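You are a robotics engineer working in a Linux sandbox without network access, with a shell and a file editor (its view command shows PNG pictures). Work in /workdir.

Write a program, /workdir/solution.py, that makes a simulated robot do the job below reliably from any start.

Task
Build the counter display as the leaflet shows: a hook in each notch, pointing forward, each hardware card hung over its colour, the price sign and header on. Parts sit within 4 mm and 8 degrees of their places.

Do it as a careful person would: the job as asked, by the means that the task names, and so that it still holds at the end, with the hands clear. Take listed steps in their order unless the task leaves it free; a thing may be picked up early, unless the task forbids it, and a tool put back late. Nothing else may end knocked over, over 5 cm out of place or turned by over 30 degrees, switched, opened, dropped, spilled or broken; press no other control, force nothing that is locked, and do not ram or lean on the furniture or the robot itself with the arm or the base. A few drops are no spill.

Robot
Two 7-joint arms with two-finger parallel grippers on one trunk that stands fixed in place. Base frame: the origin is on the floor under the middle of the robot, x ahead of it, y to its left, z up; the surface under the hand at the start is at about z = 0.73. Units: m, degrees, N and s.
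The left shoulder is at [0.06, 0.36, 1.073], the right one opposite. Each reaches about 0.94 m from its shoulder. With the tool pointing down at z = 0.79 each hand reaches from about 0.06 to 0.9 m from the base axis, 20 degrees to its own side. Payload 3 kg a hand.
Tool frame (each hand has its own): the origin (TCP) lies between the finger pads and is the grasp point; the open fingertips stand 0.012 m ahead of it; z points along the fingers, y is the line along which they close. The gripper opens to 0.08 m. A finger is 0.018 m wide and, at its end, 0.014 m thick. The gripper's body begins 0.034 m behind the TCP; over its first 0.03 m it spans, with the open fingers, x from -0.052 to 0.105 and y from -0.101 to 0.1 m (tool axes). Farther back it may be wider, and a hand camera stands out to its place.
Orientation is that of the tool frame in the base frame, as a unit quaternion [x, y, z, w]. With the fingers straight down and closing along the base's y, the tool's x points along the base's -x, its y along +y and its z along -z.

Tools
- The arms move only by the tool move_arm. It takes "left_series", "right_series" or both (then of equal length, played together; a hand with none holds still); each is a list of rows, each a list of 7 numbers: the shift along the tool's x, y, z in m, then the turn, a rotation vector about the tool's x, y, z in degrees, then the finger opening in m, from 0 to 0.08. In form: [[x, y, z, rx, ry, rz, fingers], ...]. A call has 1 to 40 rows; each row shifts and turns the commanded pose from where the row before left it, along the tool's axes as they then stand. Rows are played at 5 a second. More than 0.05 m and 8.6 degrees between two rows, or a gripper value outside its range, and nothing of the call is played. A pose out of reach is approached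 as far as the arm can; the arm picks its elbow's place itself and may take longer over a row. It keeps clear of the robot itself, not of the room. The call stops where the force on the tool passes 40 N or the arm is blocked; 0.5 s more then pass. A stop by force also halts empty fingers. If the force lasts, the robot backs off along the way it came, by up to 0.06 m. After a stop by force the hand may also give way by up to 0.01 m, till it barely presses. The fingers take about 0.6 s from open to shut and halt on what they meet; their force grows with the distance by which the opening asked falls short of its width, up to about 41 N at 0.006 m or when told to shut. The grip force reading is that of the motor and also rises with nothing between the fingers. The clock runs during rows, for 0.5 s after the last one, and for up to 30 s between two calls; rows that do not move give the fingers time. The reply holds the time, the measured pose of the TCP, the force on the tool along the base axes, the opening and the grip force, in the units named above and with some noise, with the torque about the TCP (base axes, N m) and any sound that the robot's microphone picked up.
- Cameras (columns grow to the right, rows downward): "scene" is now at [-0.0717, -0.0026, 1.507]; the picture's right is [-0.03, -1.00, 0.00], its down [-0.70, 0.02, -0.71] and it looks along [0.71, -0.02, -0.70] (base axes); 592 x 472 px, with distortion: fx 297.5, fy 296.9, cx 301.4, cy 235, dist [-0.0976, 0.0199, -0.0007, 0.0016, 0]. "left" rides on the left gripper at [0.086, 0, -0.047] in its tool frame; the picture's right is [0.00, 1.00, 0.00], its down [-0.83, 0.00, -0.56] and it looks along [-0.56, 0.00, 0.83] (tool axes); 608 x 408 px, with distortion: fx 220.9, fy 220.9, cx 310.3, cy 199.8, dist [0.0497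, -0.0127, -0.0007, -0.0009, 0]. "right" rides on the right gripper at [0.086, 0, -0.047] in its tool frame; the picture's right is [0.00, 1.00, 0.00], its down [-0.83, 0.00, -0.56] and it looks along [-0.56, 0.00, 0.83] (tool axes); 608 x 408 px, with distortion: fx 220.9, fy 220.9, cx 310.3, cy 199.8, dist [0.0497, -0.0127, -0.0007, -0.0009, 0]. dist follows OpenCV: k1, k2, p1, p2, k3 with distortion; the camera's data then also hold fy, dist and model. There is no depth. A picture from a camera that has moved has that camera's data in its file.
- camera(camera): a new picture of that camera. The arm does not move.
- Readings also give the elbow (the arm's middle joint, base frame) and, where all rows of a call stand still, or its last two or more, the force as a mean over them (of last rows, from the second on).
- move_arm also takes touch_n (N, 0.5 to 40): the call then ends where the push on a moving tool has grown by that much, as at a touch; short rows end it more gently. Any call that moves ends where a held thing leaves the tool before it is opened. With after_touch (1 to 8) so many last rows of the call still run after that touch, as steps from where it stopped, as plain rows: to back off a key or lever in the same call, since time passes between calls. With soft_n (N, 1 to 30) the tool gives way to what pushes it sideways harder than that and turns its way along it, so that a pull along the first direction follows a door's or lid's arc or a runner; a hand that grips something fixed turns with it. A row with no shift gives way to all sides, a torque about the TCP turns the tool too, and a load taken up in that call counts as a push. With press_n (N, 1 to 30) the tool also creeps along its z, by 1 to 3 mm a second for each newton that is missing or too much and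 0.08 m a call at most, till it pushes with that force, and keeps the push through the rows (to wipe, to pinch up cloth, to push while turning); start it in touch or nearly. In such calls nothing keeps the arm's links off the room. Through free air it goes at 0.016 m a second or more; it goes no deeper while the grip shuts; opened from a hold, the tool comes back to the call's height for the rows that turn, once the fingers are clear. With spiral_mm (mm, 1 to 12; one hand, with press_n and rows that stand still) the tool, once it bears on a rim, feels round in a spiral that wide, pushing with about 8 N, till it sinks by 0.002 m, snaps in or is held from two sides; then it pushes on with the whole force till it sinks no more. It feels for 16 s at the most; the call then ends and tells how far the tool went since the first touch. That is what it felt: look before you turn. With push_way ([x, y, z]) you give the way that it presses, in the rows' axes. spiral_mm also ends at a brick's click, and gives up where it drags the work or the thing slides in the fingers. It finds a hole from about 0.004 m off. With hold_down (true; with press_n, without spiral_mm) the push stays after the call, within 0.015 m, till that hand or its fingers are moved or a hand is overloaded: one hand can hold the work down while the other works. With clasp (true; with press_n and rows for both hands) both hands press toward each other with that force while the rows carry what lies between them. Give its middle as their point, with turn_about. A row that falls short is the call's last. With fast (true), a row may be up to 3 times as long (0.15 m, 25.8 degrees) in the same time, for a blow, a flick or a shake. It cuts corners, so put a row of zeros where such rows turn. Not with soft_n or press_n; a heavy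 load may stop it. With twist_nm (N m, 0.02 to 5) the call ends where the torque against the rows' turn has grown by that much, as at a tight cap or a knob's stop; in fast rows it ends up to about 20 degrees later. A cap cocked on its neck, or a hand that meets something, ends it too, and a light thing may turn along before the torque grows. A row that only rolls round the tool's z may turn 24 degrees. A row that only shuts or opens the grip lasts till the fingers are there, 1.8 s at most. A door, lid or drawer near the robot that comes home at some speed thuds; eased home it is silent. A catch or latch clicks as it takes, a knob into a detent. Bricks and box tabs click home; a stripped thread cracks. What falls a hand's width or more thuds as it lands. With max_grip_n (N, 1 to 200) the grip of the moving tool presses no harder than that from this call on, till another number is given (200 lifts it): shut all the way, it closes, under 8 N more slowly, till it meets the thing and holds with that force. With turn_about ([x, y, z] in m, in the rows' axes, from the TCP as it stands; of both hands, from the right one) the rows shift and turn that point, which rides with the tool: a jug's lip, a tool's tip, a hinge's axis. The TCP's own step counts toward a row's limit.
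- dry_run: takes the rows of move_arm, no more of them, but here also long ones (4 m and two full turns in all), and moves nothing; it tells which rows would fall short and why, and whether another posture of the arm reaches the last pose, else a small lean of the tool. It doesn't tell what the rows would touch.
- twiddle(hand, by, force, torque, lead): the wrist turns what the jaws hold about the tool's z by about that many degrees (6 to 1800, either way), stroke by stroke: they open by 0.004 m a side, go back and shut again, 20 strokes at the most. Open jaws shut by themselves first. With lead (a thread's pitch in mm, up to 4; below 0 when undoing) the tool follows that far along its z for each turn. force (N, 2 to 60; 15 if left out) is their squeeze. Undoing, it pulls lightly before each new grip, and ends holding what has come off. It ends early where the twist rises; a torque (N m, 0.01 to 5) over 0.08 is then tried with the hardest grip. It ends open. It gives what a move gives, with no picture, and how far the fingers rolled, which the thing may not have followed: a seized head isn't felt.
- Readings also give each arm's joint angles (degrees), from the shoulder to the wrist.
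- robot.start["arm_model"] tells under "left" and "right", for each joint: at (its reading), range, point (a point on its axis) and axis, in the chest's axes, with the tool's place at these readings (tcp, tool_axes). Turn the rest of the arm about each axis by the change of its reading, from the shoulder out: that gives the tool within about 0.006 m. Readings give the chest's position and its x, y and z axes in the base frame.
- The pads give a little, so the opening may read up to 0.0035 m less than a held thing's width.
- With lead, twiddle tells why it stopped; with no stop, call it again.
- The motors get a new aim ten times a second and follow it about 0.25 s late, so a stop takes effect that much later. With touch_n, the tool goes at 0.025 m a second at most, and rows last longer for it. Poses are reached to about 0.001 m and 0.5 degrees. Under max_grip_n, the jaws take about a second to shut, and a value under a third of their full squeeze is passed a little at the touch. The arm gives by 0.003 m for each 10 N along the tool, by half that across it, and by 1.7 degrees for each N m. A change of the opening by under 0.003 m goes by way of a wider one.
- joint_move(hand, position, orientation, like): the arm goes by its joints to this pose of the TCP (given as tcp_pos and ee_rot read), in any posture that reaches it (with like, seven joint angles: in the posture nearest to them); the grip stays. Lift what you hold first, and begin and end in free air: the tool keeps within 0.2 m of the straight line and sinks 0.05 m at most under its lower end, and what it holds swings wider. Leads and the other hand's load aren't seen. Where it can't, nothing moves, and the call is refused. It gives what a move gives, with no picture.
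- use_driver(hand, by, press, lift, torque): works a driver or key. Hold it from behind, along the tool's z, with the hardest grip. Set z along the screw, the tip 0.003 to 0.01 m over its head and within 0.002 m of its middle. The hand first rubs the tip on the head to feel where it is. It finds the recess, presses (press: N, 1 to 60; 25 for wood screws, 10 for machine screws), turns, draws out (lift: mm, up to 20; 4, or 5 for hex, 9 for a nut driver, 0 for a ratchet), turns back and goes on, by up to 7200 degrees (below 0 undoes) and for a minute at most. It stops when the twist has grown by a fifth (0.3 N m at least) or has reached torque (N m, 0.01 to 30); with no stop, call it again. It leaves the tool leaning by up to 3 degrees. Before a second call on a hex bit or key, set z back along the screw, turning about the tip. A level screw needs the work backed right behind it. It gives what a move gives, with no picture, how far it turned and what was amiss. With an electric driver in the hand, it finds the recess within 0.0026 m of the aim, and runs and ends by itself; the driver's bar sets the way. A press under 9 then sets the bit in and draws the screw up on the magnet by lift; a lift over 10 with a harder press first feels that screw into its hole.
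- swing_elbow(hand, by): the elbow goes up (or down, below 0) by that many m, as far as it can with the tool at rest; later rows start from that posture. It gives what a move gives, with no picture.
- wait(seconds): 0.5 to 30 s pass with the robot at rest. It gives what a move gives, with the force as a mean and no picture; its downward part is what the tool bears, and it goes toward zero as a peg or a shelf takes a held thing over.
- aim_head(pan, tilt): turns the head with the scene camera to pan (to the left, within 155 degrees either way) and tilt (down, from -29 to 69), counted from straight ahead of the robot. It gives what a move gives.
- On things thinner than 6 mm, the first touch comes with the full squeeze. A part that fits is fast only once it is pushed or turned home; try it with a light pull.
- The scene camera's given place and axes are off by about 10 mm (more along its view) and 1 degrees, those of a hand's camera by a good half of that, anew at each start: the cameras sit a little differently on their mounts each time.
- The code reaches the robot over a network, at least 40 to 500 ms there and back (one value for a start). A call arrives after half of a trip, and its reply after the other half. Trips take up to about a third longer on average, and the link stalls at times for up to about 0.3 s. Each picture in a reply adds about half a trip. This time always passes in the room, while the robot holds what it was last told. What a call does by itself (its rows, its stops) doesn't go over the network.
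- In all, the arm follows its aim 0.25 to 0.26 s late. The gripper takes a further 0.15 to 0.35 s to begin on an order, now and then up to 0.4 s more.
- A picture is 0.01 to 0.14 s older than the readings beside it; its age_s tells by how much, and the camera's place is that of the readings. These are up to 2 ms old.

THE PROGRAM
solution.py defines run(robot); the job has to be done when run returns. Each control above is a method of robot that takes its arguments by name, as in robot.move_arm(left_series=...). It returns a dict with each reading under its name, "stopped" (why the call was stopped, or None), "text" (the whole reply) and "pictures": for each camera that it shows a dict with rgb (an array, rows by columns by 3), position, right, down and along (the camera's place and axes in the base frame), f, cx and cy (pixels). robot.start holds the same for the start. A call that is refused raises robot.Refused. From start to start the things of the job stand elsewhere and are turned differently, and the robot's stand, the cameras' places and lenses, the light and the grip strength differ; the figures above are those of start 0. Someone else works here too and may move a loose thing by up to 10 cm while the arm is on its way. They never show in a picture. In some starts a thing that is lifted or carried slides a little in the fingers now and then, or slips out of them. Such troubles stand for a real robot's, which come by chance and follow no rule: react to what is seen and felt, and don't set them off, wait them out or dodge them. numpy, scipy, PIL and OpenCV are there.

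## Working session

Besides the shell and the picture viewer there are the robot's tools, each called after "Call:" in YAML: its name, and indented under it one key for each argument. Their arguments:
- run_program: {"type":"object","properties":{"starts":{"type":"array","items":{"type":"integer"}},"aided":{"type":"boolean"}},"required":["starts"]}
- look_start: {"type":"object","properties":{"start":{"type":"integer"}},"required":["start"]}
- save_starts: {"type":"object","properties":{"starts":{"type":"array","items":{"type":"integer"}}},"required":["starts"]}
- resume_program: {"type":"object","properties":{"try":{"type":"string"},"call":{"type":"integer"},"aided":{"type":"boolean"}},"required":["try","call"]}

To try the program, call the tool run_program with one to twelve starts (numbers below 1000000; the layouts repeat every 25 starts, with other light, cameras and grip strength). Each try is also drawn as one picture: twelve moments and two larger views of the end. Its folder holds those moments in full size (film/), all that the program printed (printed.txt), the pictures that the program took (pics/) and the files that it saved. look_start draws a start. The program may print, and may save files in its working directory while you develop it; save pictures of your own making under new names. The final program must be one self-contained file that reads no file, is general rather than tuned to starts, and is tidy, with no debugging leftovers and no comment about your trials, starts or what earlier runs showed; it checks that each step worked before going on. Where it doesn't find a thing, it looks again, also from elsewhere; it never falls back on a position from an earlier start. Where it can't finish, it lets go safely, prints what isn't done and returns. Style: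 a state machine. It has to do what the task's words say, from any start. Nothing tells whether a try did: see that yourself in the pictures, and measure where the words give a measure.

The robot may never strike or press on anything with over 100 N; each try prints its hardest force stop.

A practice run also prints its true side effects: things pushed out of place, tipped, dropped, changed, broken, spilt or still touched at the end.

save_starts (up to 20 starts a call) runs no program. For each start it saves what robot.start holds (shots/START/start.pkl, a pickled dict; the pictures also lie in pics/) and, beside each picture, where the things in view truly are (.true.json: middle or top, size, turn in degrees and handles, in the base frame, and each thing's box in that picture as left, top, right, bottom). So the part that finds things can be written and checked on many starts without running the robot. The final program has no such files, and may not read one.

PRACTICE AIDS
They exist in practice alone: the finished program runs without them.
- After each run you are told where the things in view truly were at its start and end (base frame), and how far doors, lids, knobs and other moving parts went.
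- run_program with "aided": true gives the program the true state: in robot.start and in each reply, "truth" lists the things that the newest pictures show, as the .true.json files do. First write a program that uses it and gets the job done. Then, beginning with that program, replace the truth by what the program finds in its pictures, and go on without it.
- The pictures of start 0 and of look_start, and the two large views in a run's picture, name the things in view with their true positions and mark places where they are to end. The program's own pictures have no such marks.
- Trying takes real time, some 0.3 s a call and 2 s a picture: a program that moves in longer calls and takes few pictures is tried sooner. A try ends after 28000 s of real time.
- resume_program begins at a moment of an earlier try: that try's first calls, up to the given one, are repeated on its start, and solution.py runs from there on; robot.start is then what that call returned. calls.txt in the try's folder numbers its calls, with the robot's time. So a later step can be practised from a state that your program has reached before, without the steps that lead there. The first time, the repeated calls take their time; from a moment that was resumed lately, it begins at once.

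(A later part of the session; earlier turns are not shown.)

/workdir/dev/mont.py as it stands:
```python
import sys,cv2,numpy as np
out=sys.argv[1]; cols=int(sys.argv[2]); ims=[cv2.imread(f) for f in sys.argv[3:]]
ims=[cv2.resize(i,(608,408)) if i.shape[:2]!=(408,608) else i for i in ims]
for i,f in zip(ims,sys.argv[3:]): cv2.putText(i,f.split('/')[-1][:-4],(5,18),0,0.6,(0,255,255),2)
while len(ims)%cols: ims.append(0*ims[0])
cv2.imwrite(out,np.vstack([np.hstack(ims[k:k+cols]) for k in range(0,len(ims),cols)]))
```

```bash
cd /workdir; cat src/f_z_find.py
```

```text
# ---------------------------------------------------------------- finding the plinth and the parts

SLIDES = np.array([shift(x, 0, z) @ turn(Y, degrees) for x, z in itertools.product(np.arange(-0.02, 0.021, 0.0025), repeat=2)
                   for degrees in (0, -4, 4, -9, 9, -16, 16, -25, 25, -40, 40)])


def find_patches(view, level):
    """The board's pose and the pixels of the plinth's colour patches, if three or more of them are in view."""
    blobs = []
    for colour, y in PATCHES.items():
        mask = (view.costs[colour] == view.least_costs) & (view.least_costs < -16)
        _, _, stats, centres = cv2.connectedComponentsWithStats(np.uint8(mask).reshape(view.rgb.shape[:2]))
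        for area, centre in zip(stats[1:, 4], centres[1:]):
            if area >= 6:
                spot, right, down = view.on_level(centre + np.eye(3, 2, -1), level)
                if 3e-4 < area * np.linalg.norm(np.cross(right - spot, down - spot)) < 1.8e-3:
                    blobs.append((colour, np.array([PATCH_X, y, PLINTH_TOP + 1]) / 1000, spot, centre))
    best = None
    for (first, home, spot, _), (second, other_home, other_spot, _) in itertools.combinations(blobs, 2):
        if first is second:
            continue
        row = (other_spot - spot) / (other_home - home)[1]
        if abs(np.linalg.norm(row) - 1) > 0.2 or angle(row, Y) > 45:
            continue
        found = {}
        for colour, own_home, own_spot, centre in blobs:
            miss = np.linalg.norm(spot + row * (own_home - home)[1] - own_spot)
            if miss < found.get(colour, (0.008,))[0]:
                found[colour] = (miss, own_home, centre)
        merit = len(found) - 30 * sum(miss for miss, _, _ in found.values())
        if len(found) >= 3 and (best is None or merit > best[0]):
            board = frame((spot + other_spot) / 2, Z, np.cross(row, Z)) @ pose(-(home + other_home) / 2)
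            best = (merit, board, [(own_home, centre) for _, own_home, centre in found.values()])
    return best and best[1:]


def align_patches(board, sightings):
    """Fit the board's pose and the lenses to the middles of the patches; sightings: (view, point, pixel)."""
    lenses = list(dict.fromkeys(view.lens for view, _, _ in sightings))
    corrections = [lens.correction for lens in lenses]
    spreads = np.concatenate([spread_of(50, (0.001, 0.001, 5))] + [spread_of(12, 1)] * len(lenses))

    def misses(state):
        changes = twist((state * spreads).reshape(-1, 6))
        for lens, correction, change in zip(lenses, corrections, changes[1:]):
            lens.correction = correction @ change
        return np.concatenate([view.project(apply(board @ changes[0], point))[0] - pixel
                               for view, point, pixel in sightings] + [0.3 * state])

    state = least_squares(misses, np.zeros(len(spreads)), loss="soft_l1", f_scale=0.5).x
    misses(state)
    return board @ twist((state * spreads)[:6])


class Sight:
    """What a view shows where a part is not: the cost of each pixel's colour, and the distance behind it."""

    def __init__(self, view, others):
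        self.view = view
        depth, paints = view.render(others + view.blockers)
        height, width = view.rgb.shape[:2]
        kernel, pixels = np.ones((3, 3)), np.arange(height * width)
        self.depth, *paints = [a.repeat(2, 0).repeat(2, 1)[:height, :width].ravel()
                               for a in (depth + 0.006, paints, cv2.erode(paints, kernel), cv2.dilate(paints, kernel))]
        self.costs = np.min([np.where(paint == Paint.ANY, view.least_costs + 12, view.costs[paint, pixels])
                             for paint in paints], axis=0).astype(np.int16)

    def gains(self, local, paints):
        """How much better these paints explain the pixels at points in the camera's frame, and which are in sight."""
        u, v, inside = self.view.lens.project(*local)
        pixels = np.where(inside, np.int32(v + 0.5) * self.view.lens.width + np.int32(u + 0.5), 0)
        return (self.costs[pixels] - self.view.costs[paints, pixels]) / np.float32(16), \
            inside & ((local ** 2).sum(0) < self.depth[pixels] ** 2)

    def exposed(self, shape, T):
        """Indices of the skin points that the shape turns to the camera and does not hide itself."""
        eye = apply(inv(T), self.view.eye)
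        facing = np.flatnonzero(((eye - shape.skin) * shape.normals).sum(1) > 0)
        facing = facing[self.view.project(apply(T, shape.skin[facing]))[1]]
        return facing[~shape.opaque.grown(-1e-4).hide(shape.skin[facing], eye)] if len(shape.opaque) > 1 else facing

    def score(self, shape, poses, exposed, most):
        """For each pose, the gain summed over the pixels that the shape covers, and their number."""
        which = exposed[:most]
        points, normals = np.float32(shape.skin[which]), np.float32(shape.normals[which])
        relative = np.float32(inv(self.view.camera) @ poses)
        local = (relative[:, :3, :3] @ points.T + relative[:, :3, 3:]).transpose(1, 0, 2)
        gains, seen = self.gains(local, shape.paints[which])
        facing = np.maximum(inv(relative)[:, :3, 3] @ normals.T - (normals * points).sum(1), 0)
        areas = seen * facing / np.maximum(local[2], 0.04) ** 3
        size = shape.area * self.view.lens.focus.prod() * len(exposed) / max(len(which), 1)
        return (areas * gains).sum(1) * size, areas.sum(1) * size


class Finder:
    """Searches some views for one part: by its colours first, then by its edges."""

    def __init__(self, world, part, views):
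        self.world, self.part, self.shape = world, part, part.shape
        self.others, self.obstacles = world.drawn(part), world.obstacles(part, world.leaflet)
        self.sights = [Sight(view, self.others) for view in views]
        self.random = np.random.default_rng(len(views))
        self.paint = np.bincount(self.shape.paints)[1:].argmax() + 1
        self.core = self.shape.skin[self.shape.paints == self.paint]

    def best_sights(self, T, count=5):
        """The sights that show most of the part at this pose, each with the skin points that it may show."""
        sights = [(sight, sight.exposed(self.shape, T)) for sight in self.sights]
        areas = np.array([sight.score(self.shape, T[None], exposed, 100)[1][0] for sight, exposed in sights])
        return [sights[k] for k in np.argsort(-areas)[:count] if areas[k] > 0]

    def loosely(self, T, mm, along_itself=0.0):
        """A guess whose ends may be off by about so many mm, and that may slide by a share of its size."""
        size = 1000 * (self.shape.high - self.shape.low)
        radii = np.sqrt((size ** 2).sum() - size ** 2) / 2
        return Guess(self.shape, T, spread_of(mm + along_itself * size, np.minimum(np.degrees(1.5 * mm / radii), 15)),
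                     T @ pose(self.core.mean(0)))

    def rate(self, poses, sights, most):
        """The gain at each pose, less a toll for sinking into the ground."""
        gain, area = np.sum([sight.score(self.shape, poses, exposed, most) for sight, exposed in sights], axis=0)
        return gain - 500 * area.mean() * np.maximum(self.world.sunk(self.shape, poses) - 0.001, 0)

    def climb(self, guess, sights, rounds):
        """Raise the gain by sampling round the guess, ever more closely."""
        middle, scatter = np.zeros(6), np.eye(6)
        for stage in range(rounds):
            trials = middle + self.random.standard_normal((120, 6)) @ np.linalg.cholesky(scatter).T
            trials[0] = middle
            poses = guess.changed(trials * guess.spread)
            best = trials[np.argsort(-self.rate(poses, sights, 60 + 40 * stage))[:14]]
            steps, middle = best - middle, best.mean(0)
            scatter = 0.15 * scatter + 0.5 * np.cov(best.T) + 0.3 * steps.T @ steps / len(best) + 1e-4 * np.eye(6)
        return guess.changed(middle * guess.spread)

    def gain(self, T, sights):
        return np.sum([sight.score(self.shape, T[None], sight.exposed(self.shape, T), 2000) for sight, _ in sights],
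                      axis=0)[:, 0]

    def seeds(self, count):
        """Rough poses from all over the table, the likeliest first."""
        step = 0.005
        low, high = np.array([-0.23, -0.62, -0.008]), np.array([0.28, 0.62, 0.03 + np.ptp(self.shape.corners, axis=0).max()])
        high[2] = min(high[2], 0.22)
        size = np.int32((high - low) / step)
        cells = apply(np.float32(self.world.board @ pose(low)), step * np.indices(size, np.float32).reshape(3, -1).T)
        total, weight = np.zeros(len(cells), np.float32), np.full(len(cells), 8, np.float32)
        for sight in self.sights:
            local = np.ascontiguousarray(apply(np.float32(inv(sight.view.camera)), cells).T)
            gains, seen = sight.gains(local, self.paint)
            nearness = seen / np.maximum(local[2], 0.2) ** 2
            total += gains * nearness
            weight += nearness
        field = total / weight
        warm = np.flatnonzero(field > 0)
        field[warm[self.world.leaflet.solid.distance(cells[warm]) < 0.02]] = 0
        hot = np.flatnonzero(field > max(0.8, 0.3 * field.max()))
        hot = hot[self.obstacles.distance(cells[hot]) > -0.001]
        if not len(hot):
            return []
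        trials, rests = 40000, np.array(self.part.kind.rests)
        leans = self.random.standard_normal((trials, 3)) * (1, 1, 0) * self.random.choice((0, 0, 0.15, 0.6), (trials, 1))
        R = Rotation.from_rotvec(leans) * Rotation.from_rotvec(self.random.uniform(0, 2 * np.pi, (trials, 1)) * Z)
        poses = np.tile(np.eye(4), (trials, 1, 1))
        poses[:, :3, :3] = R.as_matrix() @ rests[self.random.integers(len(rests), size=trials), :3, :3]
        poses[:, :3, 3] = (cells[self.random.choice(hot, trials)]
                           - np.einsum("nij,nj->ni", poses[:, :3, :3], self.random.choice(self.core, trials)))
        poses[:, 2, 3] += np.maximum(self.world.sunk(self.shape, poses), 0)
        on_board = np.float32(inv(self.world.board) @ poses)
        points = on_board[:, :3, :3] @ np.float32(self.core[:40].T) + on_board[:, :3, 3:]
        index = np.int32((points - np.float32(low[:, None])) / step + 0.5).transpose(1, 0, 2)
        inside = ((index >= 0) & (index < size[:, None, None])).all(0)
        merit = np.where(inside, field[np.ravel_multi_index(index, size, mode="clip")], -2).mean(1)
        merit -= 0.5 * np.linalg.norm(leans, axis=1) + 40 * np.maximum(points[:, 2].min(1) - 0.02, 0)
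        middles = poses[:, :3, :3] @ self.core.mean(0) + poses[:, :3, 3]
        seeds = []
        while len(seeds) < count and merit.max() > 0:
            best = merit.argmax()
            seeds.append(poses[best])
            merit[np.linalg.norm(middles - middles[best], axis=1) < 0.025] = -np.inf
        return seeds

    def variants(self, T):
        """Other poses in which the part might look much the same."""
        centre, size = self.core.mean(0), np.ptp(self.core, axis=0)
        found = [T]
        for R in Rotation.create_group("O").as_matrix():
            other = T @ pose(centre, R) @ pose(-centre)
            if (np.abs(np.abs(R) @ size - size).max() < 0.01
                    and all(gap(other @ twin, known)[1] > 1 for known in found for twin in self.part.kind.twins)):
                found.append(other)
        return found[1:]

    def polish(self, guess, sights):
        adjust([guess], [sight.view for sight, _ in sights], self.others)
        guess.gain, guess.area = self.gain(guess.pose, sights)
        guess.merit = guess.gain + 12 * (guess.edge_support - 0.15 * guess.edge_length)
        guess.merit += guess.area * (0.3 * guess.pose[2, 2] - 300 * max(self.world.sunk(self.shape, guess.pose[None])[0] - 0.003, 0))
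        return guess

    def supported(self, T, play):
        """Whether the part would touch something at this pose without being inside it; a rod may pass through it."""
        gaps = [self.shape.solid.gaps(T[None], boxes, 0.05)[0]
                for boxes in (self.obstacles, self.obstacles.only(self.obstacles.paints != Paint.STEEL))]
        return gaps[0] < play and gaps[1] > -play

    def trust(self, guess):
        """Above 0 for a fit that may be believed, above 1 for one beyond doubt."""
        if not guess or not guess.area:
            return -1.0
        share = (guess.edge_support - 10) / max(guess.edge_length, 1)
        return min(guess.gain / guess.area - 0.5, (share - (0.27 if self.part.colour else 0.36)) / 0.16)

    def spun(self, T, sights, count):
        """The best of all the ways in which a hook may lie with its saddle at the same spot."""
        turns = np.array([turn(Z, degrees) for degrees in range(0, 360, 4)])
        pitches = np.array([turn(axis, degrees) for axis, degrees in ((Y, 0), (Y, 12), (Y, -12), (Y, 26), (X, 25), (X, -25))])
        R = (turns[:, None, None] @ pitches[:, None] @ HOOK.rests).reshape(-1, 4, 4)[:, :3, :3]
        centre = self.core.mean(0)
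        poses = np.tile(np.eye(4), (len(R), 1, 1))
        poses[:, :3, :3], poses[:, :3, 3] = R, apply(T, centre) - R @ centre
        poses[:, 2, 3] += np.clip(self.world.sunk(self.shape, poses), -0.004, 0.004)
        gain = self.rate(poses, [(sight, np.arange(len(self.shape.skin))) for sight, _ in sights], 250)
        found = []
        for T in poses[np.argsort(-gain)[:200]]:
            if len(found) < count and all(gap(T, other)[1] > 20 for other in found):
                found.append(T)
        return found

    def straightened(self, T):
        """The pose turned about its middle till the part lies level."""
        up = max((rest[2, :3] for twin in self.part.kind.twins for rest in self.part.kind.rests @ twin), key=T[2, :3].dot)
        middle = apply(T, self.core.mean(0))
        return pose(middle, Rotation.align_vectors([Z], [T[:3, :3] @ up])[0].as_matrix()) @ pose(-middle) @ T

    def lowered(self, T):
        """The pose moved up or down a little, to where the part would come to rest."""
        poses = np.array([moved(T, Z * rise) for rise in np.arange(-0.016, 0.008, 0.001)])
        gaps = self.shape.solid.gaps(poses, self.obstacles, 0.001)
        return poses[(gaps > min(gaps.max(), 0) - 5e-4).argmax()]

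    def improve(self, best, starts, sights):
        return max([best] + [self.polish(self.loosely(T, 4), sights) for T in starts], key=lambda guess: guess.merit)

    def fit(self, T, sights):
        """The best fit near a pose, with the part turned in any way."""
        best, fits = self.polish(self.loosely(T, 4), sights), []
        for T in [T] + (self.spun(T, sights, 8) if self.part.kind is HOOK else self.variants(T)):
            own = [(sight, sight.exposed(self.shape, T)) for sight, _ in sights]
            T = self.climb(self.loosely(T, 2, 0.01), own, 5)
            fits.append((self.rate(T[None], own, 2000)[0], T))
        fits.sort(key=lambda fit: -fit[0])
        best = self.improve(best, [T for _, T in fits[:4]], sights)
        best = self.improve(best, [self.lowered(self.straightened(T)) for T in (best.pose, *[T for _, T in fits[:2]])], sights)
        for hop in range(20):
            trust = self.trust(best) if self.supported(best.pose, 0.006) else -1
            if hop >= 3 and trust > 1.3 or hop >= 6 and trust < -0.5:
                break
            start = self.loosely(best.pose, 2 + hop % 3 * 1.5, 0.01)
            T = start.changed(start.spread * self.random.standard_normal(6))
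            best = self.improve(best, [self.lowered(T) if hop % 2 else T], sights)
        rivals = sorted((T for T in self.variants(best.pose) if self.supported(T, 0.008)), key=lambda T: -self.gain(T, sights)[0])
        return self.levelled(self.improve(best, rivals[:3], sights), sights)

    def levelled(self, guess, sights):
        """The fit with the part set straight on the ground, unless the edges speak against that."""
        T = self.straightened(guess.pose)
        depth = self.world.sunk(self.shape, T[None])[0]
        if gap(T, guess.pose)[1] > 12 or abs(depth) > 0.005:
            return guess
        level = Guess(self.shape, moved(T, Z * depth), spread_of((3, 3, 0.4), (0.1, 0.1, 5)))
        return level if self.polish(level, sights).edge_support > 0.95 * guess.edge_support else guess

    def search(self, seeds):
        """The most trustworthy fit that can be reached from any of the seeds, if there is one."""
        rough = []
        for T in seeds:
            sights = self.best_sights(T)
            if sights:
                T = self.spun(T, sights, 1)[0] if self.part.kind is HOOK else T
                T = self.climb(self.loosely(T, 4, 0.06), [(sight, sight.exposed(self.shape, T)) for sight, _ in sights], 8)
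                guess = self.polish(self.loosely(T, 4), sights)
                if guess.gain > 0 and self.supported(guess.pose, 0.012):
                    rough.append((guess.merit / guess.area, guess.pose, sights))
        fits = []
        for _, T, sights in sorted(rough, key=lambda found: -found[0])[:4]:
            guess = self.fit(T, sights)
            if self.trust(guess) > 0 and guess.area > 200 and self.supported(guess.pose, 0.006):
                fits.append(guess)
                if self.trust(guess) > 1:
                    break
        return max(fits, key=self.trust, default=None)

    def shows(self):
        """Whether the views show enough of where the part is thought to be to tell if it is there."""
        T = self.part.pose
        for sight, exposed in self.best_sights(T, 1):
            facing = ((apply(inv(T), sight.view.eye) - self.shape.skin) * self.shape.normals).sum(1) > 0
            local = apply(inv(sight.view.camera) @ T, self.shape.skin[exposed]).T
            return (sight.gains(local, self.shape.paints[exposed])[1].sum() > 0.45 * facing.sum()
                    and sight.score(self.shape, T[None], exposed, 300)[1][0] > 250)
        return False

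    def follow(self, *other_poses):
        """The best fit near the part's pose or near the other poses at which it may be."""
        sights = self.best_sights(self.part.pose)
        if not sights:
            return None
        best = max((self.polish(self.loosely(T, 1.5), sights) for T in (self.part.pose, *other_poses)),
                   key=lambda guess: guess.merit)
        if self.trust(best) < 1:
            starts = [self.climb(self.loosely(self.part.pose, mm, 0.01), sights, 6) for mm in (2, 4)]
            starts += [self.lowered(T) for T in (*starts, self.straightened(self.part.pose))]
            other = self.improve(best, starts, sights)
            best = other if self.trust(other) > self.trust(best) + 0.3 else best
        return self.levelled(best, sights)

    def in_hand(self, tool, grip):
        """The best fit between the pads of a tool; the part is taken to have slid in them only if that fits far better."""
        near = functools.partial(pinched, self.shape, tool=tool, grip=grip)
        sights = [(sight, np.arange(len(self.shape.skin))) for sight in self.sights]
        best = unmoved = self.polish(near(self.part.pose, mm=1), sights)
        poses = tool @ SLIDES @ inv(tool) @ self.part.pose
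        poses = poses[np.argsort(-self.rate(poses, sights, 300))[:200]]
        starts = []
        for T in [self.part.pose, *poses[self.part.kind.pinch(inv(poses) @ tool, grip.widths[0])[1]]]:
            if len(starts) < 5 and all(np.abs(apply(T, self.shape.corners) - apply(other, self.shape.corners)).max() > 0.004
                                       for other in starts):
                starts.append(T)
        for T in starts:
            T = self.climb(near(T, mm=2), [(sight, sight.exposed(self.shape, T)) for sight in self.sights], 5)
            guess = self.polish(near(self.polish(near(T, mm=2), sights).pose, mm=2), sights)
            best = max(best, guess, key=lambda guess: guess.merit)
        return best if self.trust(best) > max(self.trust(unmoved), -0.3) + 0.3 else unmoved

    def leaflet(self):
        """The leaflet leans back on the table behind the board."""
        feet = np.array([self.world.board @ shift(x, y, -0.004) @ turn(Z, degrees) for degrees in range(-12, 13, 4)
                         for x in np.arange(0.19, 0.3, 0.01) for y in np.arange(-0.2, 0.21, 0.015)])
        lean = turn(Y, LEAFLET_LEAN)
        sights = self.best_sights(feet[len(feet) // 2] @ lean, 10)
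        gains = sum(sight.score(LEAFLET, feet @ lean, exposed, 300)[0] for sight, exposed in sights).reshape(7, -1)
        guesses = [Guess(LEAFLET, foot @ lean, spread_of((10, 10, 1), (0.1, 0.5, 3)), foot)
                   for foot in feet.reshape(7, -1, 4, 4)[range(7), gains.argmax(1)]]
        for guess in guesses:
            adjust([guess], [sight.view for sight, _ in sights], self.others, (12, 10, 8, 6, 4, 3, 2, 1.5))
        return max(guesses, key=lambda guess: guess.edge_support)
```

```bash
cd /workdir; cat src/d_kit.py; grep -n "LEG left post" -A42 runs/015_start56/printed.txt | cut -c1-175 | head -60
```

```text
# ---------------------------------------------------------------- the hand and the kit (sizes in mm)

FINGER_SPARE, GRAZE = 0.004, 3e-4
STANDOFF = 0.06
PAD = np.array([(x, 0, z) for x in np.linspace(-8, 8, 13) for z in np.linspace(-5, 11, 13)]) / 1000
HAND_BODY = boxes_of(box(19, 101, (-50, -35)), box(24, 103, (-105, -46)), box((-53, -20), 20, (-80, -36)),
                     box((76, 114), 17, (-84, -42)), box((20, 95), 10, (-108, -70)), box(44, 100, (-150, -104)),
                     paint=Paint.ROBOT)


def finger_boxes(opening):
    steps = (((0, 14.6), (-6, 12.5)), ((5, 20), (-14, -1)), ((9, 26), (-26, -11)), ((10, 27), (-42, -20)))
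    return boxes_of(*[box(9 + (z[1] < -5), side * (500 * opening + np.array(y)), z) for side in (-1, 1) for y, z in steps],
                    paint=Paint.ROBOT)


def hand_boxes(opening, sweep=0.0, margin=0.0):
    """Fingers, palm and wrist in the tool frame, drawn back by `sweep`; `margin` pads all but the fingers."""
    hand = finger_boxes(opening) + HAND_BODY.grown(margin)
    return Boxes(moved(hand.poses, -Z * sweep / 2), hand.halves + Z * sweep / 2, hand.paints)


class Grips:
    """Ways to hold a part, one row for each.

    poses, widths: the tool in the part's frame and the width held, with the fingers shut
    takes, spans: the same for the open fingers, before the part has turned into line with them
    points: where the part is pinched; merits: how well
    firm: whether it is held well enough to be fitted in its place
    margins: the room that is asked for round the body of the hand
    """

    def __init__(self, **columns):
        vars(self).update(columns)

    def __len__(self):
        return len(self.widths)

    def __add__(self, other):
        return Grips(**{name: np.concatenate([column, vars(other)[name]]) for name, column in vars(self).items()})

    def only(self, which):
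        return Grips(**{name: column[which] for name, column in vars(self).items()})

    def but(self, **columns):
        return Grips(**{**vars(self), **columns})

    def taking(self):
        return self.but(poses=self.takes, widths=self.spans)

    def turned(self, axes, degrees):
        """The turns about these axes through the points at which the part is pinched."""
        about = np.radians(degrees) * np.broadcast_to(axes, self.points.shape)
        return twist(np.c_[self.points, about]) @ twist(np.c_[-self.points, 0 * about])

    def gaps(self, T, obstacles, most, sweep=STANDOFF):
        """Room that the open hand has on its way to or from each grip on a part at T."""
        room = np.zeros(len(self))
        for width, margin in set(zip(self.widths, self.margins)):
            these = (self.widths == width) & (self.margins == margin)
            hand = hand_boxes(min(width + 2 * FINGER_SPARE, 0.08), sweep, margin)
            room[these] = hand.gaps(T @ self.poses[these], obstacles, most)
        return room


class Kind:
    """A kind of part.

    holds: (point, closing axis, width, merit) of the places where the fingers may take it
    twins: the motions that leave it looking the same
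    stable, shaky: those of its axes that may point up; it is set aside only with a stable one up
    rockers: the axes about which it may be set down a little tipped, as it rocks back by itself
    """

    def __init__(self, name, shape, holds, twins, stable, shaky, rockers=()):
        self.name, self.shape, self.holds = name, shape, holds
        self.twins = [np.eye(4)] + twins
        self.rests = np.array([self.resting(up) for up in (*stable, *shaky)])
        ups = sorted({tuple(np.round(twin[:3, :3] @ up)) for up in stable for twin in self.twins})
        self.stable = [self.resting(np.array(up)) for up in ups]
        self.tipped = [(self.resting(np.array(up)), self.resting(np.array(up), turn(axis, degrees)))
                       for up in ups for axis in rockers for degrees in (-18, 18)]

    def resting(self, up, tip=np.eye(4)):
        """Its pose on a level surface, with its middle over the origin."""
        T = inv(pose(self.shape.middle) @ tip @ frame(0, up, np.eye(3)[np.abs(up).argmin()]))
        return moved(T, -Z * apply(T, self.shape.corners)[:, 2].min())

    def pinch(self, poses, width):
        """For each tool pose in the part's frame: how well the pads hold it, whether at all, and whether firmly."""
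        touched = np.einsum("nij,pj->npi", poses[:, :3, :3], PAD + Y * (width / 2 - 0.001)) + poses[:, None, :3, 3]
        touched = (self.shape.solid.distance(touched.reshape(-1, 3)) < 0).reshape(len(poses), -1)
        count = touched.sum(1)
        centre = touched @ PAD / np.maximum(count, 1)[:, None]
        spread = np.sqrt(np.maximum(touched @ (PAD ** 2).sum(1) / np.maximum(count, 1) - (centre ** 2).sum(1), 0))
        bite = np.where(touched, 0.012 - PAD[:, 2], 0).max(1)
        return (spread / 0.006 + np.minimum(bite, 0.012) / 0.012, count >= 3,
                (count >= 4) & (spread > 0.002) & (bite > 0.003))

    def grips(self):
        found = []
        for point, axis, width, merit in self.holds:
            point, width = np.array(point) / 1000, width / 1000
            facing = frame(point, np.roll(axis, 1), np.roll(axis, 2))
            poses = np.array([facing @ turn(Y, degrees) @ shift(z=depth) for degrees in range(0, 360, 15)
                              for depth in np.arange(-20.8, 2, 1.2) / 1000])
            merits, held, firm = self.pinch(poses, width)
            free = held & (hand_boxes(width + 0.001, 0, 0.004).gaps(poses, self.shape.solid, 0.001) > GRAZE)
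            found += [(poses[k] @ turn(Z, roll), width, merit + merits[k], point, firm[k] and merit > -1)
                      for k in np.flatnonzero(free) for roll in (0, 180)]
        poses, widths, merits, points, firm = map(np.array, zip(*found))
        grips = Grips(poses=poses, widths=widths, takes=poses, spans=widths, merits=merits, points=points, firm=firm,
                      margins=np.full(len(poses), 0.004))
        return grips.only(grips.gaps(np.eye(4), self.shape.solid, 0.001) > GRAZE)


def polygon(corners):
    return list(zip(corners, np.roll(corners, 1, 0)))


def card_shape(colour):
    turns = np.radians(np.arange(0, 360, 30))
    lines = []
    for x in (-1.15, 1.15):
        lines += polygon(np.c_[np.full(len(turns), x), 5.3 * np.cos(turns), HOLE_Z + 5.3 * np.sin(turns)])
        lines += [((x, -23, z), (x, 23, z)) for z in (14, 23)]
    return Shape({colour: [box(1, 23, 46)]},
                 {Paint.TEAL: [box(1.1, 23, (14, 23))],
                  Paint.ANY: [box(1.1, 4.5, (HOLE_Z - 4.5, HOLE_Z + 4.5)), box(1.1, 11, (-30, 6))]},
                 lines, clear=[box(7, 15.5, (-34.2, 10.2))])


HALF_TURN = [turn(Z, 180)]
POST_Y = (-150, 150)
NOTCH_Y = (-102, -34, 34, 102)
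PATCHES = {Paint.RED: 102, Paint.YELLOW: 34, Paint.BLUE: -34, Paint.GREEN: -102}
PATCH_X, PLINTH_TOP, SOCKET_X, SLOT_X = 55, 16, 85, 23
SHOULDER, BAR_HEIGHT, HOLE_Z, CARD_X = 150, 20, 32, 48

POST = Kind("post", Shape({Paint.BROWN: [box(9, 9, (0, SHOULDER)), box(6, 6, (SHOULDER, 187)), box(4.7, 4.7, (187, 190))]}),
            [((0, 0, z), axis, 18, -abs(z - 95) / 300) for z in (25, 70, 100, 130) for axis in (X, Y)]
            + [((0, 0, 172), axis, 12, -0.4) for axis in (X, Y)],
            [turn(Z, degrees) for degrees in (90, 180, 270)], [X], [Z])

PRICE = Kind("price sign", Shape({Paint.WHITE: [box(2, 35, (0, 42))]},
                                 {Paint.ANY: [box(2.1, 28, (29, 37))], Paint.DIGITS: [box(2.1, 17, (8, 26))]}),
             [((0, y, 32), X, 4, -abs(y) / 100) for y in (-20, 0, 20)] + [((0, 0, z), Y, 70, -0.3) for z in (18, 31)],
             HALF_TURN, [], [Z, X, Y])

CROSSBAR = Kind("crossbar", Shape({Paint.WHITE: [box(7, 138, (0, BAR_HEIGHT))]
                                   + [wall for y in POST_Y for wall in tube(0, y, (12, 12), (6.5, 6.5), (0, BAR_HEIGHT))]
                                   + [box(7, (y + s * 10, y + s * 13), (BAR_HEIGHT, 24)) for y in NOTCH_Y for s in (-1, 1)]}),
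                [((0, y, 11), X, 14, -abs(y) / 250) for y in (-118, -68, -34, 0, 34, 68, 118)]
                + [((0, y, 11), X, 24, -0.8) for y in POST_Y]
                + [((0, y, 10), Z, 20, -0.2 - abs(y) / 250) for y in (-68, 0, 68)],
                HALF_TURN, [Z, X], [-Z])

HEADER = Kind("header", Shape({Paint.TEAL: [box(3, 138, (17, 66))],
                               Paint.ORANGE: [box(12, (y - 12, y + 12), (0, 30)) for y in POST_Y]}),
              [((0, y, 54), X, 6, -abs(y) / 250) for y in (-110, -70, -35, 0, 35, 70, 110)]
              + [((0, y, 41.5), Z, 49, -0.2 - abs(y) / 250) for y in (-70, 0, 70)],
              HALF_TURN, [Z], [X])

HOOK = Kind("hook", Shape({Paint.BLACK: [box(10.5, 8, (21, 24)), box((7.6, 10.5), 8, (0, 21)), box((-10.5, -7.6), 8, (0, 21))]},
                          rods=[((-10.5, 0, 3.3), (-59, 0, 3.3), 1.6), ((-59, 0, 3.3), (-68, 0, 8.8), 1.6)],
                          spacing=0.002),
            [((0, 0, 17), Y, 16, 0), ((0, 0, 15), X, 21, 0)] + [((x, 0, 12), Z, 24, -1.5) for x in (-8, 8)]
            + [((x, 0, 3.3), axis, 3.2, -2) for x in (-26, -45) for axis in (Y, Z)],
            [], [Z, Y, -Y], [-Z], [X])

CARD = Kind("card", card_shape(Paint.ANY),
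            [((0, 0, z), Y, 46, 0) for z in (-34, -14, 6)] + [((0, 0, 32), Y, 46, -1)] + [((x, 0, -12), Y, 31, 0) for x in (-4, 4)]
            + [((x, y, -12), Z, 44.4, -0.1) for x in (-4, 4) for y in (-8, 8)],
            HALF_TURN, [X], [Z, -Z, Y], [Y, Z])

PLINTH = Shape({Paint.TEAL: [box((7.5, 116.5), 169.5, (0, PLINTH_TOP))],
                Paint.ORANGE: [wall for y in POST_Y for wall in tube(SOCKET_X, y, (14.3, 14.3), (11.3, 11.3), (PLINTH_TOP, 52))]
                + tube(SLOT_X, 0, (6.6, 40), (2.8, 36.5), (PLINTH_TOP, 24.6))},
               {colour: [box((PATCH_X - 11, PATCH_X + 11), (y - 21, y + 21), (PLINTH_TOP, PLINTH_TOP + 1))]
                for colour, y in PATCHES.items()},
               [line for y in PATCHES.values() for line in polygon([(PATCH_X + 11 * a, y + 21 * b, PLINTH_TOP + 1.01)
                                                                    for a, b in ((-1, -1), (1, -1), (1, 1), (-1, 1))])],
               spacing=0.004)

BOARD = Shape({Paint.BOARD: [box(170, 440, (-10, 0))]}, {Paint.WHITE: [box((-165, -150), (320, 431), (0, 0.1))]}, spacing=0.01)
HOLDERS = boxes_of(*[wall for y in (240, 320) for wall in tube(100, y, (17.7, 17.7), (11, 11), (0, 22.4))],
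                   *[box((x - 5.5, x + 5.5), (y - 29, y + 29), (0, 10.5)) for x in (-12, 84) for y in (-255, -345)],
                   *tube(-100, -300, (6, 41), (3, 37), (0, 10.3)),
                   *[box((-85, -35), (y - 5, y + 5), (0, 8)) for y in (-68, 68)], paint=Paint.BROWN)
TABLE = boxes_of(box((-210, 550), 600, (-60, -10)), paint=Paint.TABLE)
STAND = [box((3, 45), 210, (25, 220)), box((45, 100), 210, (55, 140))]
LEAFLET = Shape({Paint.WHITE: [box((0, 3), 210, (0, 297))]}, {Paint.WHITE: STAND}, clear=STAND, spacing=0.01)
LEAFLET_LEAN = 30
TABLE_HEIGHT, TOLERANCE = 0.73, (0.004, 8)
UNSEEN_TABLE = boxes_of(box((450, 1400), 900, (0, 950)), box((900, 1400), 900, (0, 1010)))
UNSEEN_THINGS = boxes_of(box((-110, 190), 400, (0, 195)), box(200, 470, (0, 80)), box((230, 450), 430, (0, 270)))
112:LEG left post: post[ 99 240  96] w18 right (tilt 60 az 0 cam +0.9) -> left post (tilt 60 az -0 cam +0.9) real 681 cpu 69
113-  approach #276 t=473
114-    follow #281 post 1v trust 1.6 g/a 3.2 a 3617 e 0.65/284 d 0.6 moved 0.6 0.7 err [-1.3 -0.3  1.3] (yaw -90.0 tilt 0)
115-    follow #283 post 2v trust 1.7 g/a 2.6 a 8312 e 0.66/487 d 0.5 moved 0.2 0.2 err [-1.4 -0.3  1.5] (yaw -90.0 tilt 0)
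116-    hand #291 1v trust -1.3 g/a -0.8 a 4282 e 0.67/157 d 1.2 slid [ 0.2  0.  -0.3  0.   0.   0. ] err [-1.7 -0.   1.5] (yaw -90.0 tilt 0)
117-  carry #291 t=498
118-    hand #294 1v trust -0.4 g/a 0.1 a 4246 e 0.67/157 d 1.2 slid [ 0.4  0.  -0.1  0.   0.  -0. ] err [-2.   0.5  1.7] (yaw -90.0 tilt 0)
119-  watch #294 t=501
120-    observer dist 256 elev 15 az 80 along-y 0.95
121-    hand #297 2v trust 0.4 g/a 0.9 a 6489 e 0.69/685 d 1.0 slid [ 0.4  0.1  0.2  0.  -0.1  0. ] err [-0.9  0.4  1.5] (yaw -90.0 tilt 0)
122-    gauge 2v seat [-1.   0.5 -0.2 -0.  -0.2  0. ] part-seat [ 1.1  0.3 64.   0.2  0.6  0.1] d 0.8 err [-0.8  0.4  1.8] (yaw -90.0 tilt 0)
123-    hand #303 2v trust 0.9 g/a 2.5 a 4037 e 0.52/545 d 1.6 slid [-23.4  -0.   12.   -0.    0.1  -0. ] err [ -2.1   0.4 -24.3] (yaw -90.0 tilt 1)
124-    gauge 2v seat [-1.   0.1  0.   0.  -0.2  0. ] part-seat [ 0.2 -0.3 15.5 -0.4 -0.8  0.2] d 1.0 err [ -1.4   0.4 -24.5] (yaw -90.0 tilt 1)
125-  carry #304 t=515
126-    hand #307 1v trust -0.6 g/a 1.7 a 2203 e 0.32/150 d 1.5 slid [-0.2 -0.  -0.4 -0.   0.3 -0. ] err [ -1.7  -0.5 -24.2] (yaw -90.0 tilt 0)
127-  watch #307 t=520
128-    observer dist 261 elev 0 az 100 along-y 0.98
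129-    hand #310 2v trust 0.4 g/a 0.9 a 4519 e 0.54/579 d 1.2 slid [-0.4  0.1 -0.1  0.1 -0.1 -0.1] err [ -1.9  -0.5 -25.5] (yaw -90.0 tilt 0)
130-    gauge 2v seat [-0.6  0.   0.7  0.2 -0.1 -0. ] part-seat [ 0.4  1.3 61.7 -0.1  0.1 -0.1] d 1.0 err [ -1.7  -0.5 -25.6] (yaw -90.0 tilt 0)
131-    hand #316 2v trust 0.6 g/a 1.1 a 4505 e 0.61/575 d 1.2 slid [ 0.4  0.  -0.3  0.  -0.1 -0.1] err [ -2.2  -0.3 -24.6] (yaw -90.0 tilt 0)
132-    gauge 2v seat [-1.1  0.3  0.1  0.1 -0.2  0. ] part-seat [ 0.8  0.1 42.7  0.  -0.2 -0. ] d 1.0 err [ -2.   -0.3 -24.2] (yaw -90.0 tilt 0)
133-    hand #327 2v trust 0.8 g/a 1.3 a 4545 e 0.59/570 d 1.2 slid [-0.2 -0.  -0.2 -0.1  0.1  0.1] err [ -1.9  -0.2 -24.2] (yaw -90.0 tilt 0)
134-    gauge 2v seat [-0.8  0.4  0.2  0.1 -0.2 -0. ] part-seat [-0.1 -0.  41.1 -0.2 -0.2 -0.3] d 0.9 err [ -1.7  -0.2 -23.7] (yaw -90.0 tilt 0)
135-    hand #338 2v trust 0.5 g/a 1.0 a 4594 e 0.59/580 d 1.3 slid [ 0.2 -0.  -0.4  0.2 -0.3 -0. ] err [ -2.4  -0.5 -24.1] (yaw -90.0 tilt 0)
136-    gauge 2v seat [-0.9  0.4  0.2  0.  -0.1 -0. ] part-seat [ 2.9  0.6 41.6  0.  -0.5 -0. ] d 0.9 err [ -1.6  -0.5 -24.2] (yaw -90.0 tilt 0)
137-    hand #349 2v trust 0.8 g/a 1.3 a 4547 e 0.62/565 d 1.2 slid [ 0.   0.  -0.2 -0.1  0.   0. ] err [ -2.3   0.3 -23.4] (yaw -90.0 tilt 0)
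138-    gauge 2v seat [-1.   1.  -0.3  0.1 -0.2  0. ] part-seat [-1.5 -1.2 44.3 -0.2  0.1 -0.2] d 0.9 err [ -2.1   0.2 -22. ] (yaw -90.0 tilt 0)
139-    hand #360 2v trust 0.6 g/a 1.1 a 4631 e 0.56/570 d 1.2 slid [ 0.2 -0.  -0.1  0.   0.3  0.1] err [ -2.5   0.4 -21.3] (yaw -90.0 tilt 1)
140-    gauge 2v seat [-1.   0.7  0.2  0.1 -0.2  0. ] part-seat [ 0.8  2.3 42.5  0.4 -0.9 -0.2] d 0.9 err [ -1.9   0.4 -21.3] (yaw -90.0 tilt 1)
141-    touch #364 short [ 1.1  1.  20.3] F [-0.6  0.2  0.8] [-1.  0.  0.]
142-    hand #371 2v trust 0.8 g/a 1.3 a 4409 e 0.55/562 d 1.2 slid [ 0.3 -0.  -0.4 -0.1 -0.1 -0.1] err [ -2.   -0.3 -21.3] (yaw -89.0 tilt 0)
143-    gauge 2v seat [-0.9  0.5 -0.2  0.  -0.2  0. ] part-seat [ 0.1 -2.3 43.8 -0.4  0.   0.4] d 0.9 err [ -1.6  -0.3 -20.4] (yaw -89.0 tilt 0)
144-    hand #382 2v trust 0.6 g/a 1.1 a 4689 e 0.62/584 d 1.2 slid [ 0.4 -0.  -0.7  0.1  0.  -0. ] err [ -1.9   0.3 -19.7] (yaw -90.0 tilt 1)
145-    gauge 2v seat [-1.   0.7 -0.5 -0.  -0.2  0. ] part-seat [ 4.4 -0.2 44.9  0.3 -0.4 -0. ] d 0.9 err [ -1.5   0.2 -18.6] (yaw -90.0 tilt 1)
146-    touch #386 short [-0.2  1.2 24.4] F [-0.2  0.1  1.1] [ 0.  3. -2.]
147-    hand #393 2v trust 1.1 g/a 1.6 a 4632 e 0.60/555 d 1.2 slid [-0.1 -0.  -0.1 -0.1 -0.3  0. ] err [ -2.2  -0.3 -18.8] (yaw -90.0 tilt 1)
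148-    gauge 2v seat [-0.8  0.3  0.3  0.1 -0.2 -0. ] part-seat [-5.5  1.1 41.3 -0.3  0.5  0.3] d 0.9 err [ -2.   -0.3 -18.4] (yaw -90.0 tilt 1)
149-    touch #397 short [-0.1  0.  23.9] F [0.2 0.2 0.8] [-1.  0. -2.]
150-    hand #404 2v trust 0.7 g/a 1.2 a 4863 e 0.57/576 d 1.2 slid [-0.4  0.   0.1  0.  -0.5 -0. ] err [ -2.5  -0.2 -19.1] (yaw -90.0 tilt 0)
151-    gauge 2v seat [-0.8  0.5  0.3  0.1 -0.1  0. ] part-seat [ 2.1  1.8 41.8 -0.3 -0.   0.1] d 0.9 err [ -2.3  -0.3 -18.9] (yaw -90.0 tilt 0)
152-    hand #415 2v trust 0.8 g/a 1.3 a 5027 e 0.51/555 d 1.2 slid [ 0.1 -0.   0.  -0.  -1.   0. ] err [ -1.9   0.  -18.3] (yaw -90.0 tilt 1)
153-    gauge 2v seat [-1.   0.7 -0.2  0.  -0.2  0. ] part-seat [-3.  -2.2 44.1 -0.   1.1 -0.2] d 0.9 err [ -1.7  -0.  -17.1] (yaw -90.0 tilt 1)
154-    hand #426 2v trust 0.7 g/a 1.2 a 5033 e 0.57/570 d 1.2 slid [ 0.5 -0.  -0.3  0.   0.8  0. ] err [ -1.9  -0.4 -16.4] (yaw -89.0 tilt 1)
--
166:LEG left post: post[ 17 225  95] w18 left (tilt 45 az -92 cam +0.7) -> left post (tilt 45 az -0 cam +0.7) real 1224 cpu 80
167-  approach #453 t=745
168-    follow #459 post 1v trust 1.0 g/a 1.5 a 2602 e 0.60/242 d 0.5 moved 2.0 1.7 err [-0.4  0.1  1.5] (yaw -90.0 tilt 0)
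169-    follow #461 post 2v trust -0.0 g/a 0.5 a 6474 e 0.69/377 d 0.7 moved 1.7 0.7 err [-1.   0.3  3.1] (yaw -90.0 tilt 0)
170-    hand #468 1v trust 0.3 g/a 0.8 a 7234 e 0.82/152 d 0.9 slid [-0.4  0.   0.2  0.  -0.1  0.1] err [0.3 0.4 2.6] (yaw -90.0 tilt 0)
171-  carry #468 t=766
172-    hand #475 1v trust 0.6 g/a 1.1 a 7516 e 0.79/155 d 0.9 slid [-0.1  0.   0.6 -0.  -0.2  0. ] err [-0.5 -0.6  2.7] (yaw 0.0 tilt 0)
173-  watch #475 t=777
174-    observer dist 259 elev 0 az -100 along-y 0.98
175-    hand #478 2v trust 0.1 g/a 0.6 a 9728 e 0.66/581 d 0.9 slid [-0.2 -0.8  0.8 -0.  -0.2  0. ] err [-0.4  0.2  2.5] (yaw 0.0 tilt 0)
176-    gauge 2v seat [-0.5  0.4  0.4  0.1  0.1  0. ] part-seat [-0.6 -0.4 62.5 -0.3 -0.1  0.1] d 0.8 err [-0.2  0.3  2.9] (yaw 0.0 tilt 0)
177-    hand #484 2v trust 0.8 g/a 1.3 a 9736 e 0.55/596 d 1.0 slid [-7.6 -0.   5.4 -0.   0.3  0. ] err [-2.1  0.1 -6.2] (yaw 0.0 tilt 0)
178-    gauge 2v seat [-0.7  0.3  0.6  0.1 -0.   0.1] part-seat [-0.9  0.5 33.5 -0.3 -0.3  0.1] d 0.9 err [-1.9  0.1 -6. ] (yaw 0.0 tilt 0)
179-  carry #485 t=788
180-    hand #488 1v trust 0.7 g/a 1.2 a 7378 e 0.60/177 d 1.0 slid [ 1.5 -0.  -0.6  0.  -0.1  0. ] err [-1.1 -0.6 -3.6] (yaw 0.0 tilt 0)
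181-  watch #488 t=792
```

```bash
cd /workdir; grep -n "LEG price sign" -A16 runs/015_start56/printed.txt | grep -v gauge | cut -c1-165 | head -30; d=runs/015_start56/img; ls $d | awk -F_ '$1>=290 && $1<=304 || $1>=482 && $1<=485'
```

```text
192:LEG price sign: price sign[-100 -300   21] w4 right (tilt 15 az 85 cam -0.3) -> price sign (tilt 15 az 90 cam -0.3) real 1348 cpu 84
193-  approach #507 t=817
194-    follow #513 price sign 1v trust 2.9 g/a 3.4 a 983 e 0.93/284 d 0.7 moved 0.4 1.4 err [-1.8 -0.2  1.2] (yaw -90.0 tilt 0)
195-    follow #515 price sign 2v trust 2.6 g/a 3.1 a 2539 e 0.91/538 d 0.6 moved 0.3 0.1 err [-1.5 -0.4  1.3] (yaw -90.0 tilt 0)
196-    hand #523 1v trust 1.7 g/a 2.6 a 1692 e 0.70/146 d 2.3 slid [ -4.3   0.   13.2   0.  -20.7  -0. ] err [ 0.1 11.8 -9.1] (yaw -90.0 tilt 0)
197-  carry #523 t=839
198-    hand #527 1v trust 1.3 g/a 2.5 a 1705 e 0.64/148 d 1.5 slid [ 0.2  0.  -0.4  0.   0.7 -0. ] err [ -0.1   7.  -12.2] (yaw -90.0 tilt 21)
199-  watch #527 t=845
200-    observer dist 260 elev 17 az 141 along-y 0.74
201-    hand #530 2v trust 0.8 g/a 1.6 a 3619 e 0.51/391 d 1.2 slid [  6.3   0.1 -10.8  -0.    0.3   0.1] err [-0.2  2.1 -1.3] (yaw -90.0 tilt 21)
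203-  carry #530 t=849
204-    hand #533 1v trust 1.7 g/a 2.2 a 1848 e 0.75/151 d 2.6 slid [-6.2  0.   9.3  0.   5.4 -0. ] err [ 0.1  6.6 -8.8] (yaw -90.0 tilt 20)
205-  carry #533 t=854
206-    hand #535 1v trust 2.0 g/a 2.6 a 1920 e 0.75/149 d 1.6 slid [ 0.3 -0.  -0.8  0.   0.9  0. ] err [-0.3  7.3 -8. ] (yaw -90.0 tilt 14)
207-  watch #535 t=856
208-    observer dist 260 elev 17 az 141 along-y 0.74
--
264:LEG price sign: price sign[-15  25  26] w4 right (tilt 15 az -92 cam +0.3) -> price sign (tilt 15 az -91 cam +0.3) real 1687 cpu 95
265-  approach #684 t=1011
266-    follow #687 price sign 1v trust 3.3 g/a 4.4 a 735 e 0.92/293 d 0.4 moved 5.6 0.4 err [-1.7  0.2  0.9] (yaw -90.0 tilt 0)
267:LEG price sign: price sign[-17  25  21] w4 right (tilt 0 az 178 cam +0.0) -> price sign (tilt 0 az -178 cam +0.0) real 1691 cpu 96
268-  approach #687 t=1015
269-    follow #690 price sign 1v trust 3.5 g/a 4.1 a 750 e 0.96/245 d 1.8 moved 1.1 0.6 err [-1.6 -0.8  0.7] (yaw -90.0 tilt 0)
270-    follow #692 price sign 2v trust 3.2 g/a 4.0 a 1871 e 0.90/526 d 0.4 moved 1.1 0.3 err [-1.5 -0.9  1. ] (yaw -90.0 tilt 0)
271-    hand #700 1v trust 1.0 g/a 1.5 a 1613 e 0.80/155 d 1.1 slid [-0.1 -0.   0.   0.  -1.  -0.1] err [ 0.  -1.1  1.2] (yaw -90.0 tilt 0)
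272-  carry #700 t=1036
273-    hand #705 1v trust 1.0 g/a 1.6 a 1437 e 0.58/147 d 3.1 slid [ 20.9   0.1  25.6  -0.  -26.5   0. ] err [  0.4 -10.4 -22.5] (yaw 90.0 tilt 0)
274-  RE-ROUTE price sign: price sign[ 24 -11  49] w4 right (tilt 27 az 91 cam -0.4) -> [-15.   0.  34.] (tilt 0 az 179 cam -0.0) real 1720 cpu 97
275-  carry #705 t=1043
276-    hand #708 1v trust -0.1 g/a 2.3 a 1434 e 0.41/147 d 2.3 slid [ 0.3 -0.  -0.   0.   0.5 -0. ] err [ -0.7 -11.8 -22.2] (yaw 90.0 tilt 0)
0291_right.png
0294_right.png
0296_right.png
0297_left.png
0302_right.png
0303_left.png
0483_left.png
0484_right.png
```

```bash
cd /workdir; d=runs/015_start56/img; python dev/mont.py v/a.png 2 $d/0302_right.png $d/0303_left.png $d/0515_right.png $d/0523_right.png $d/0700_right.png $d/0705_right.png
```

```text
(no output)
```

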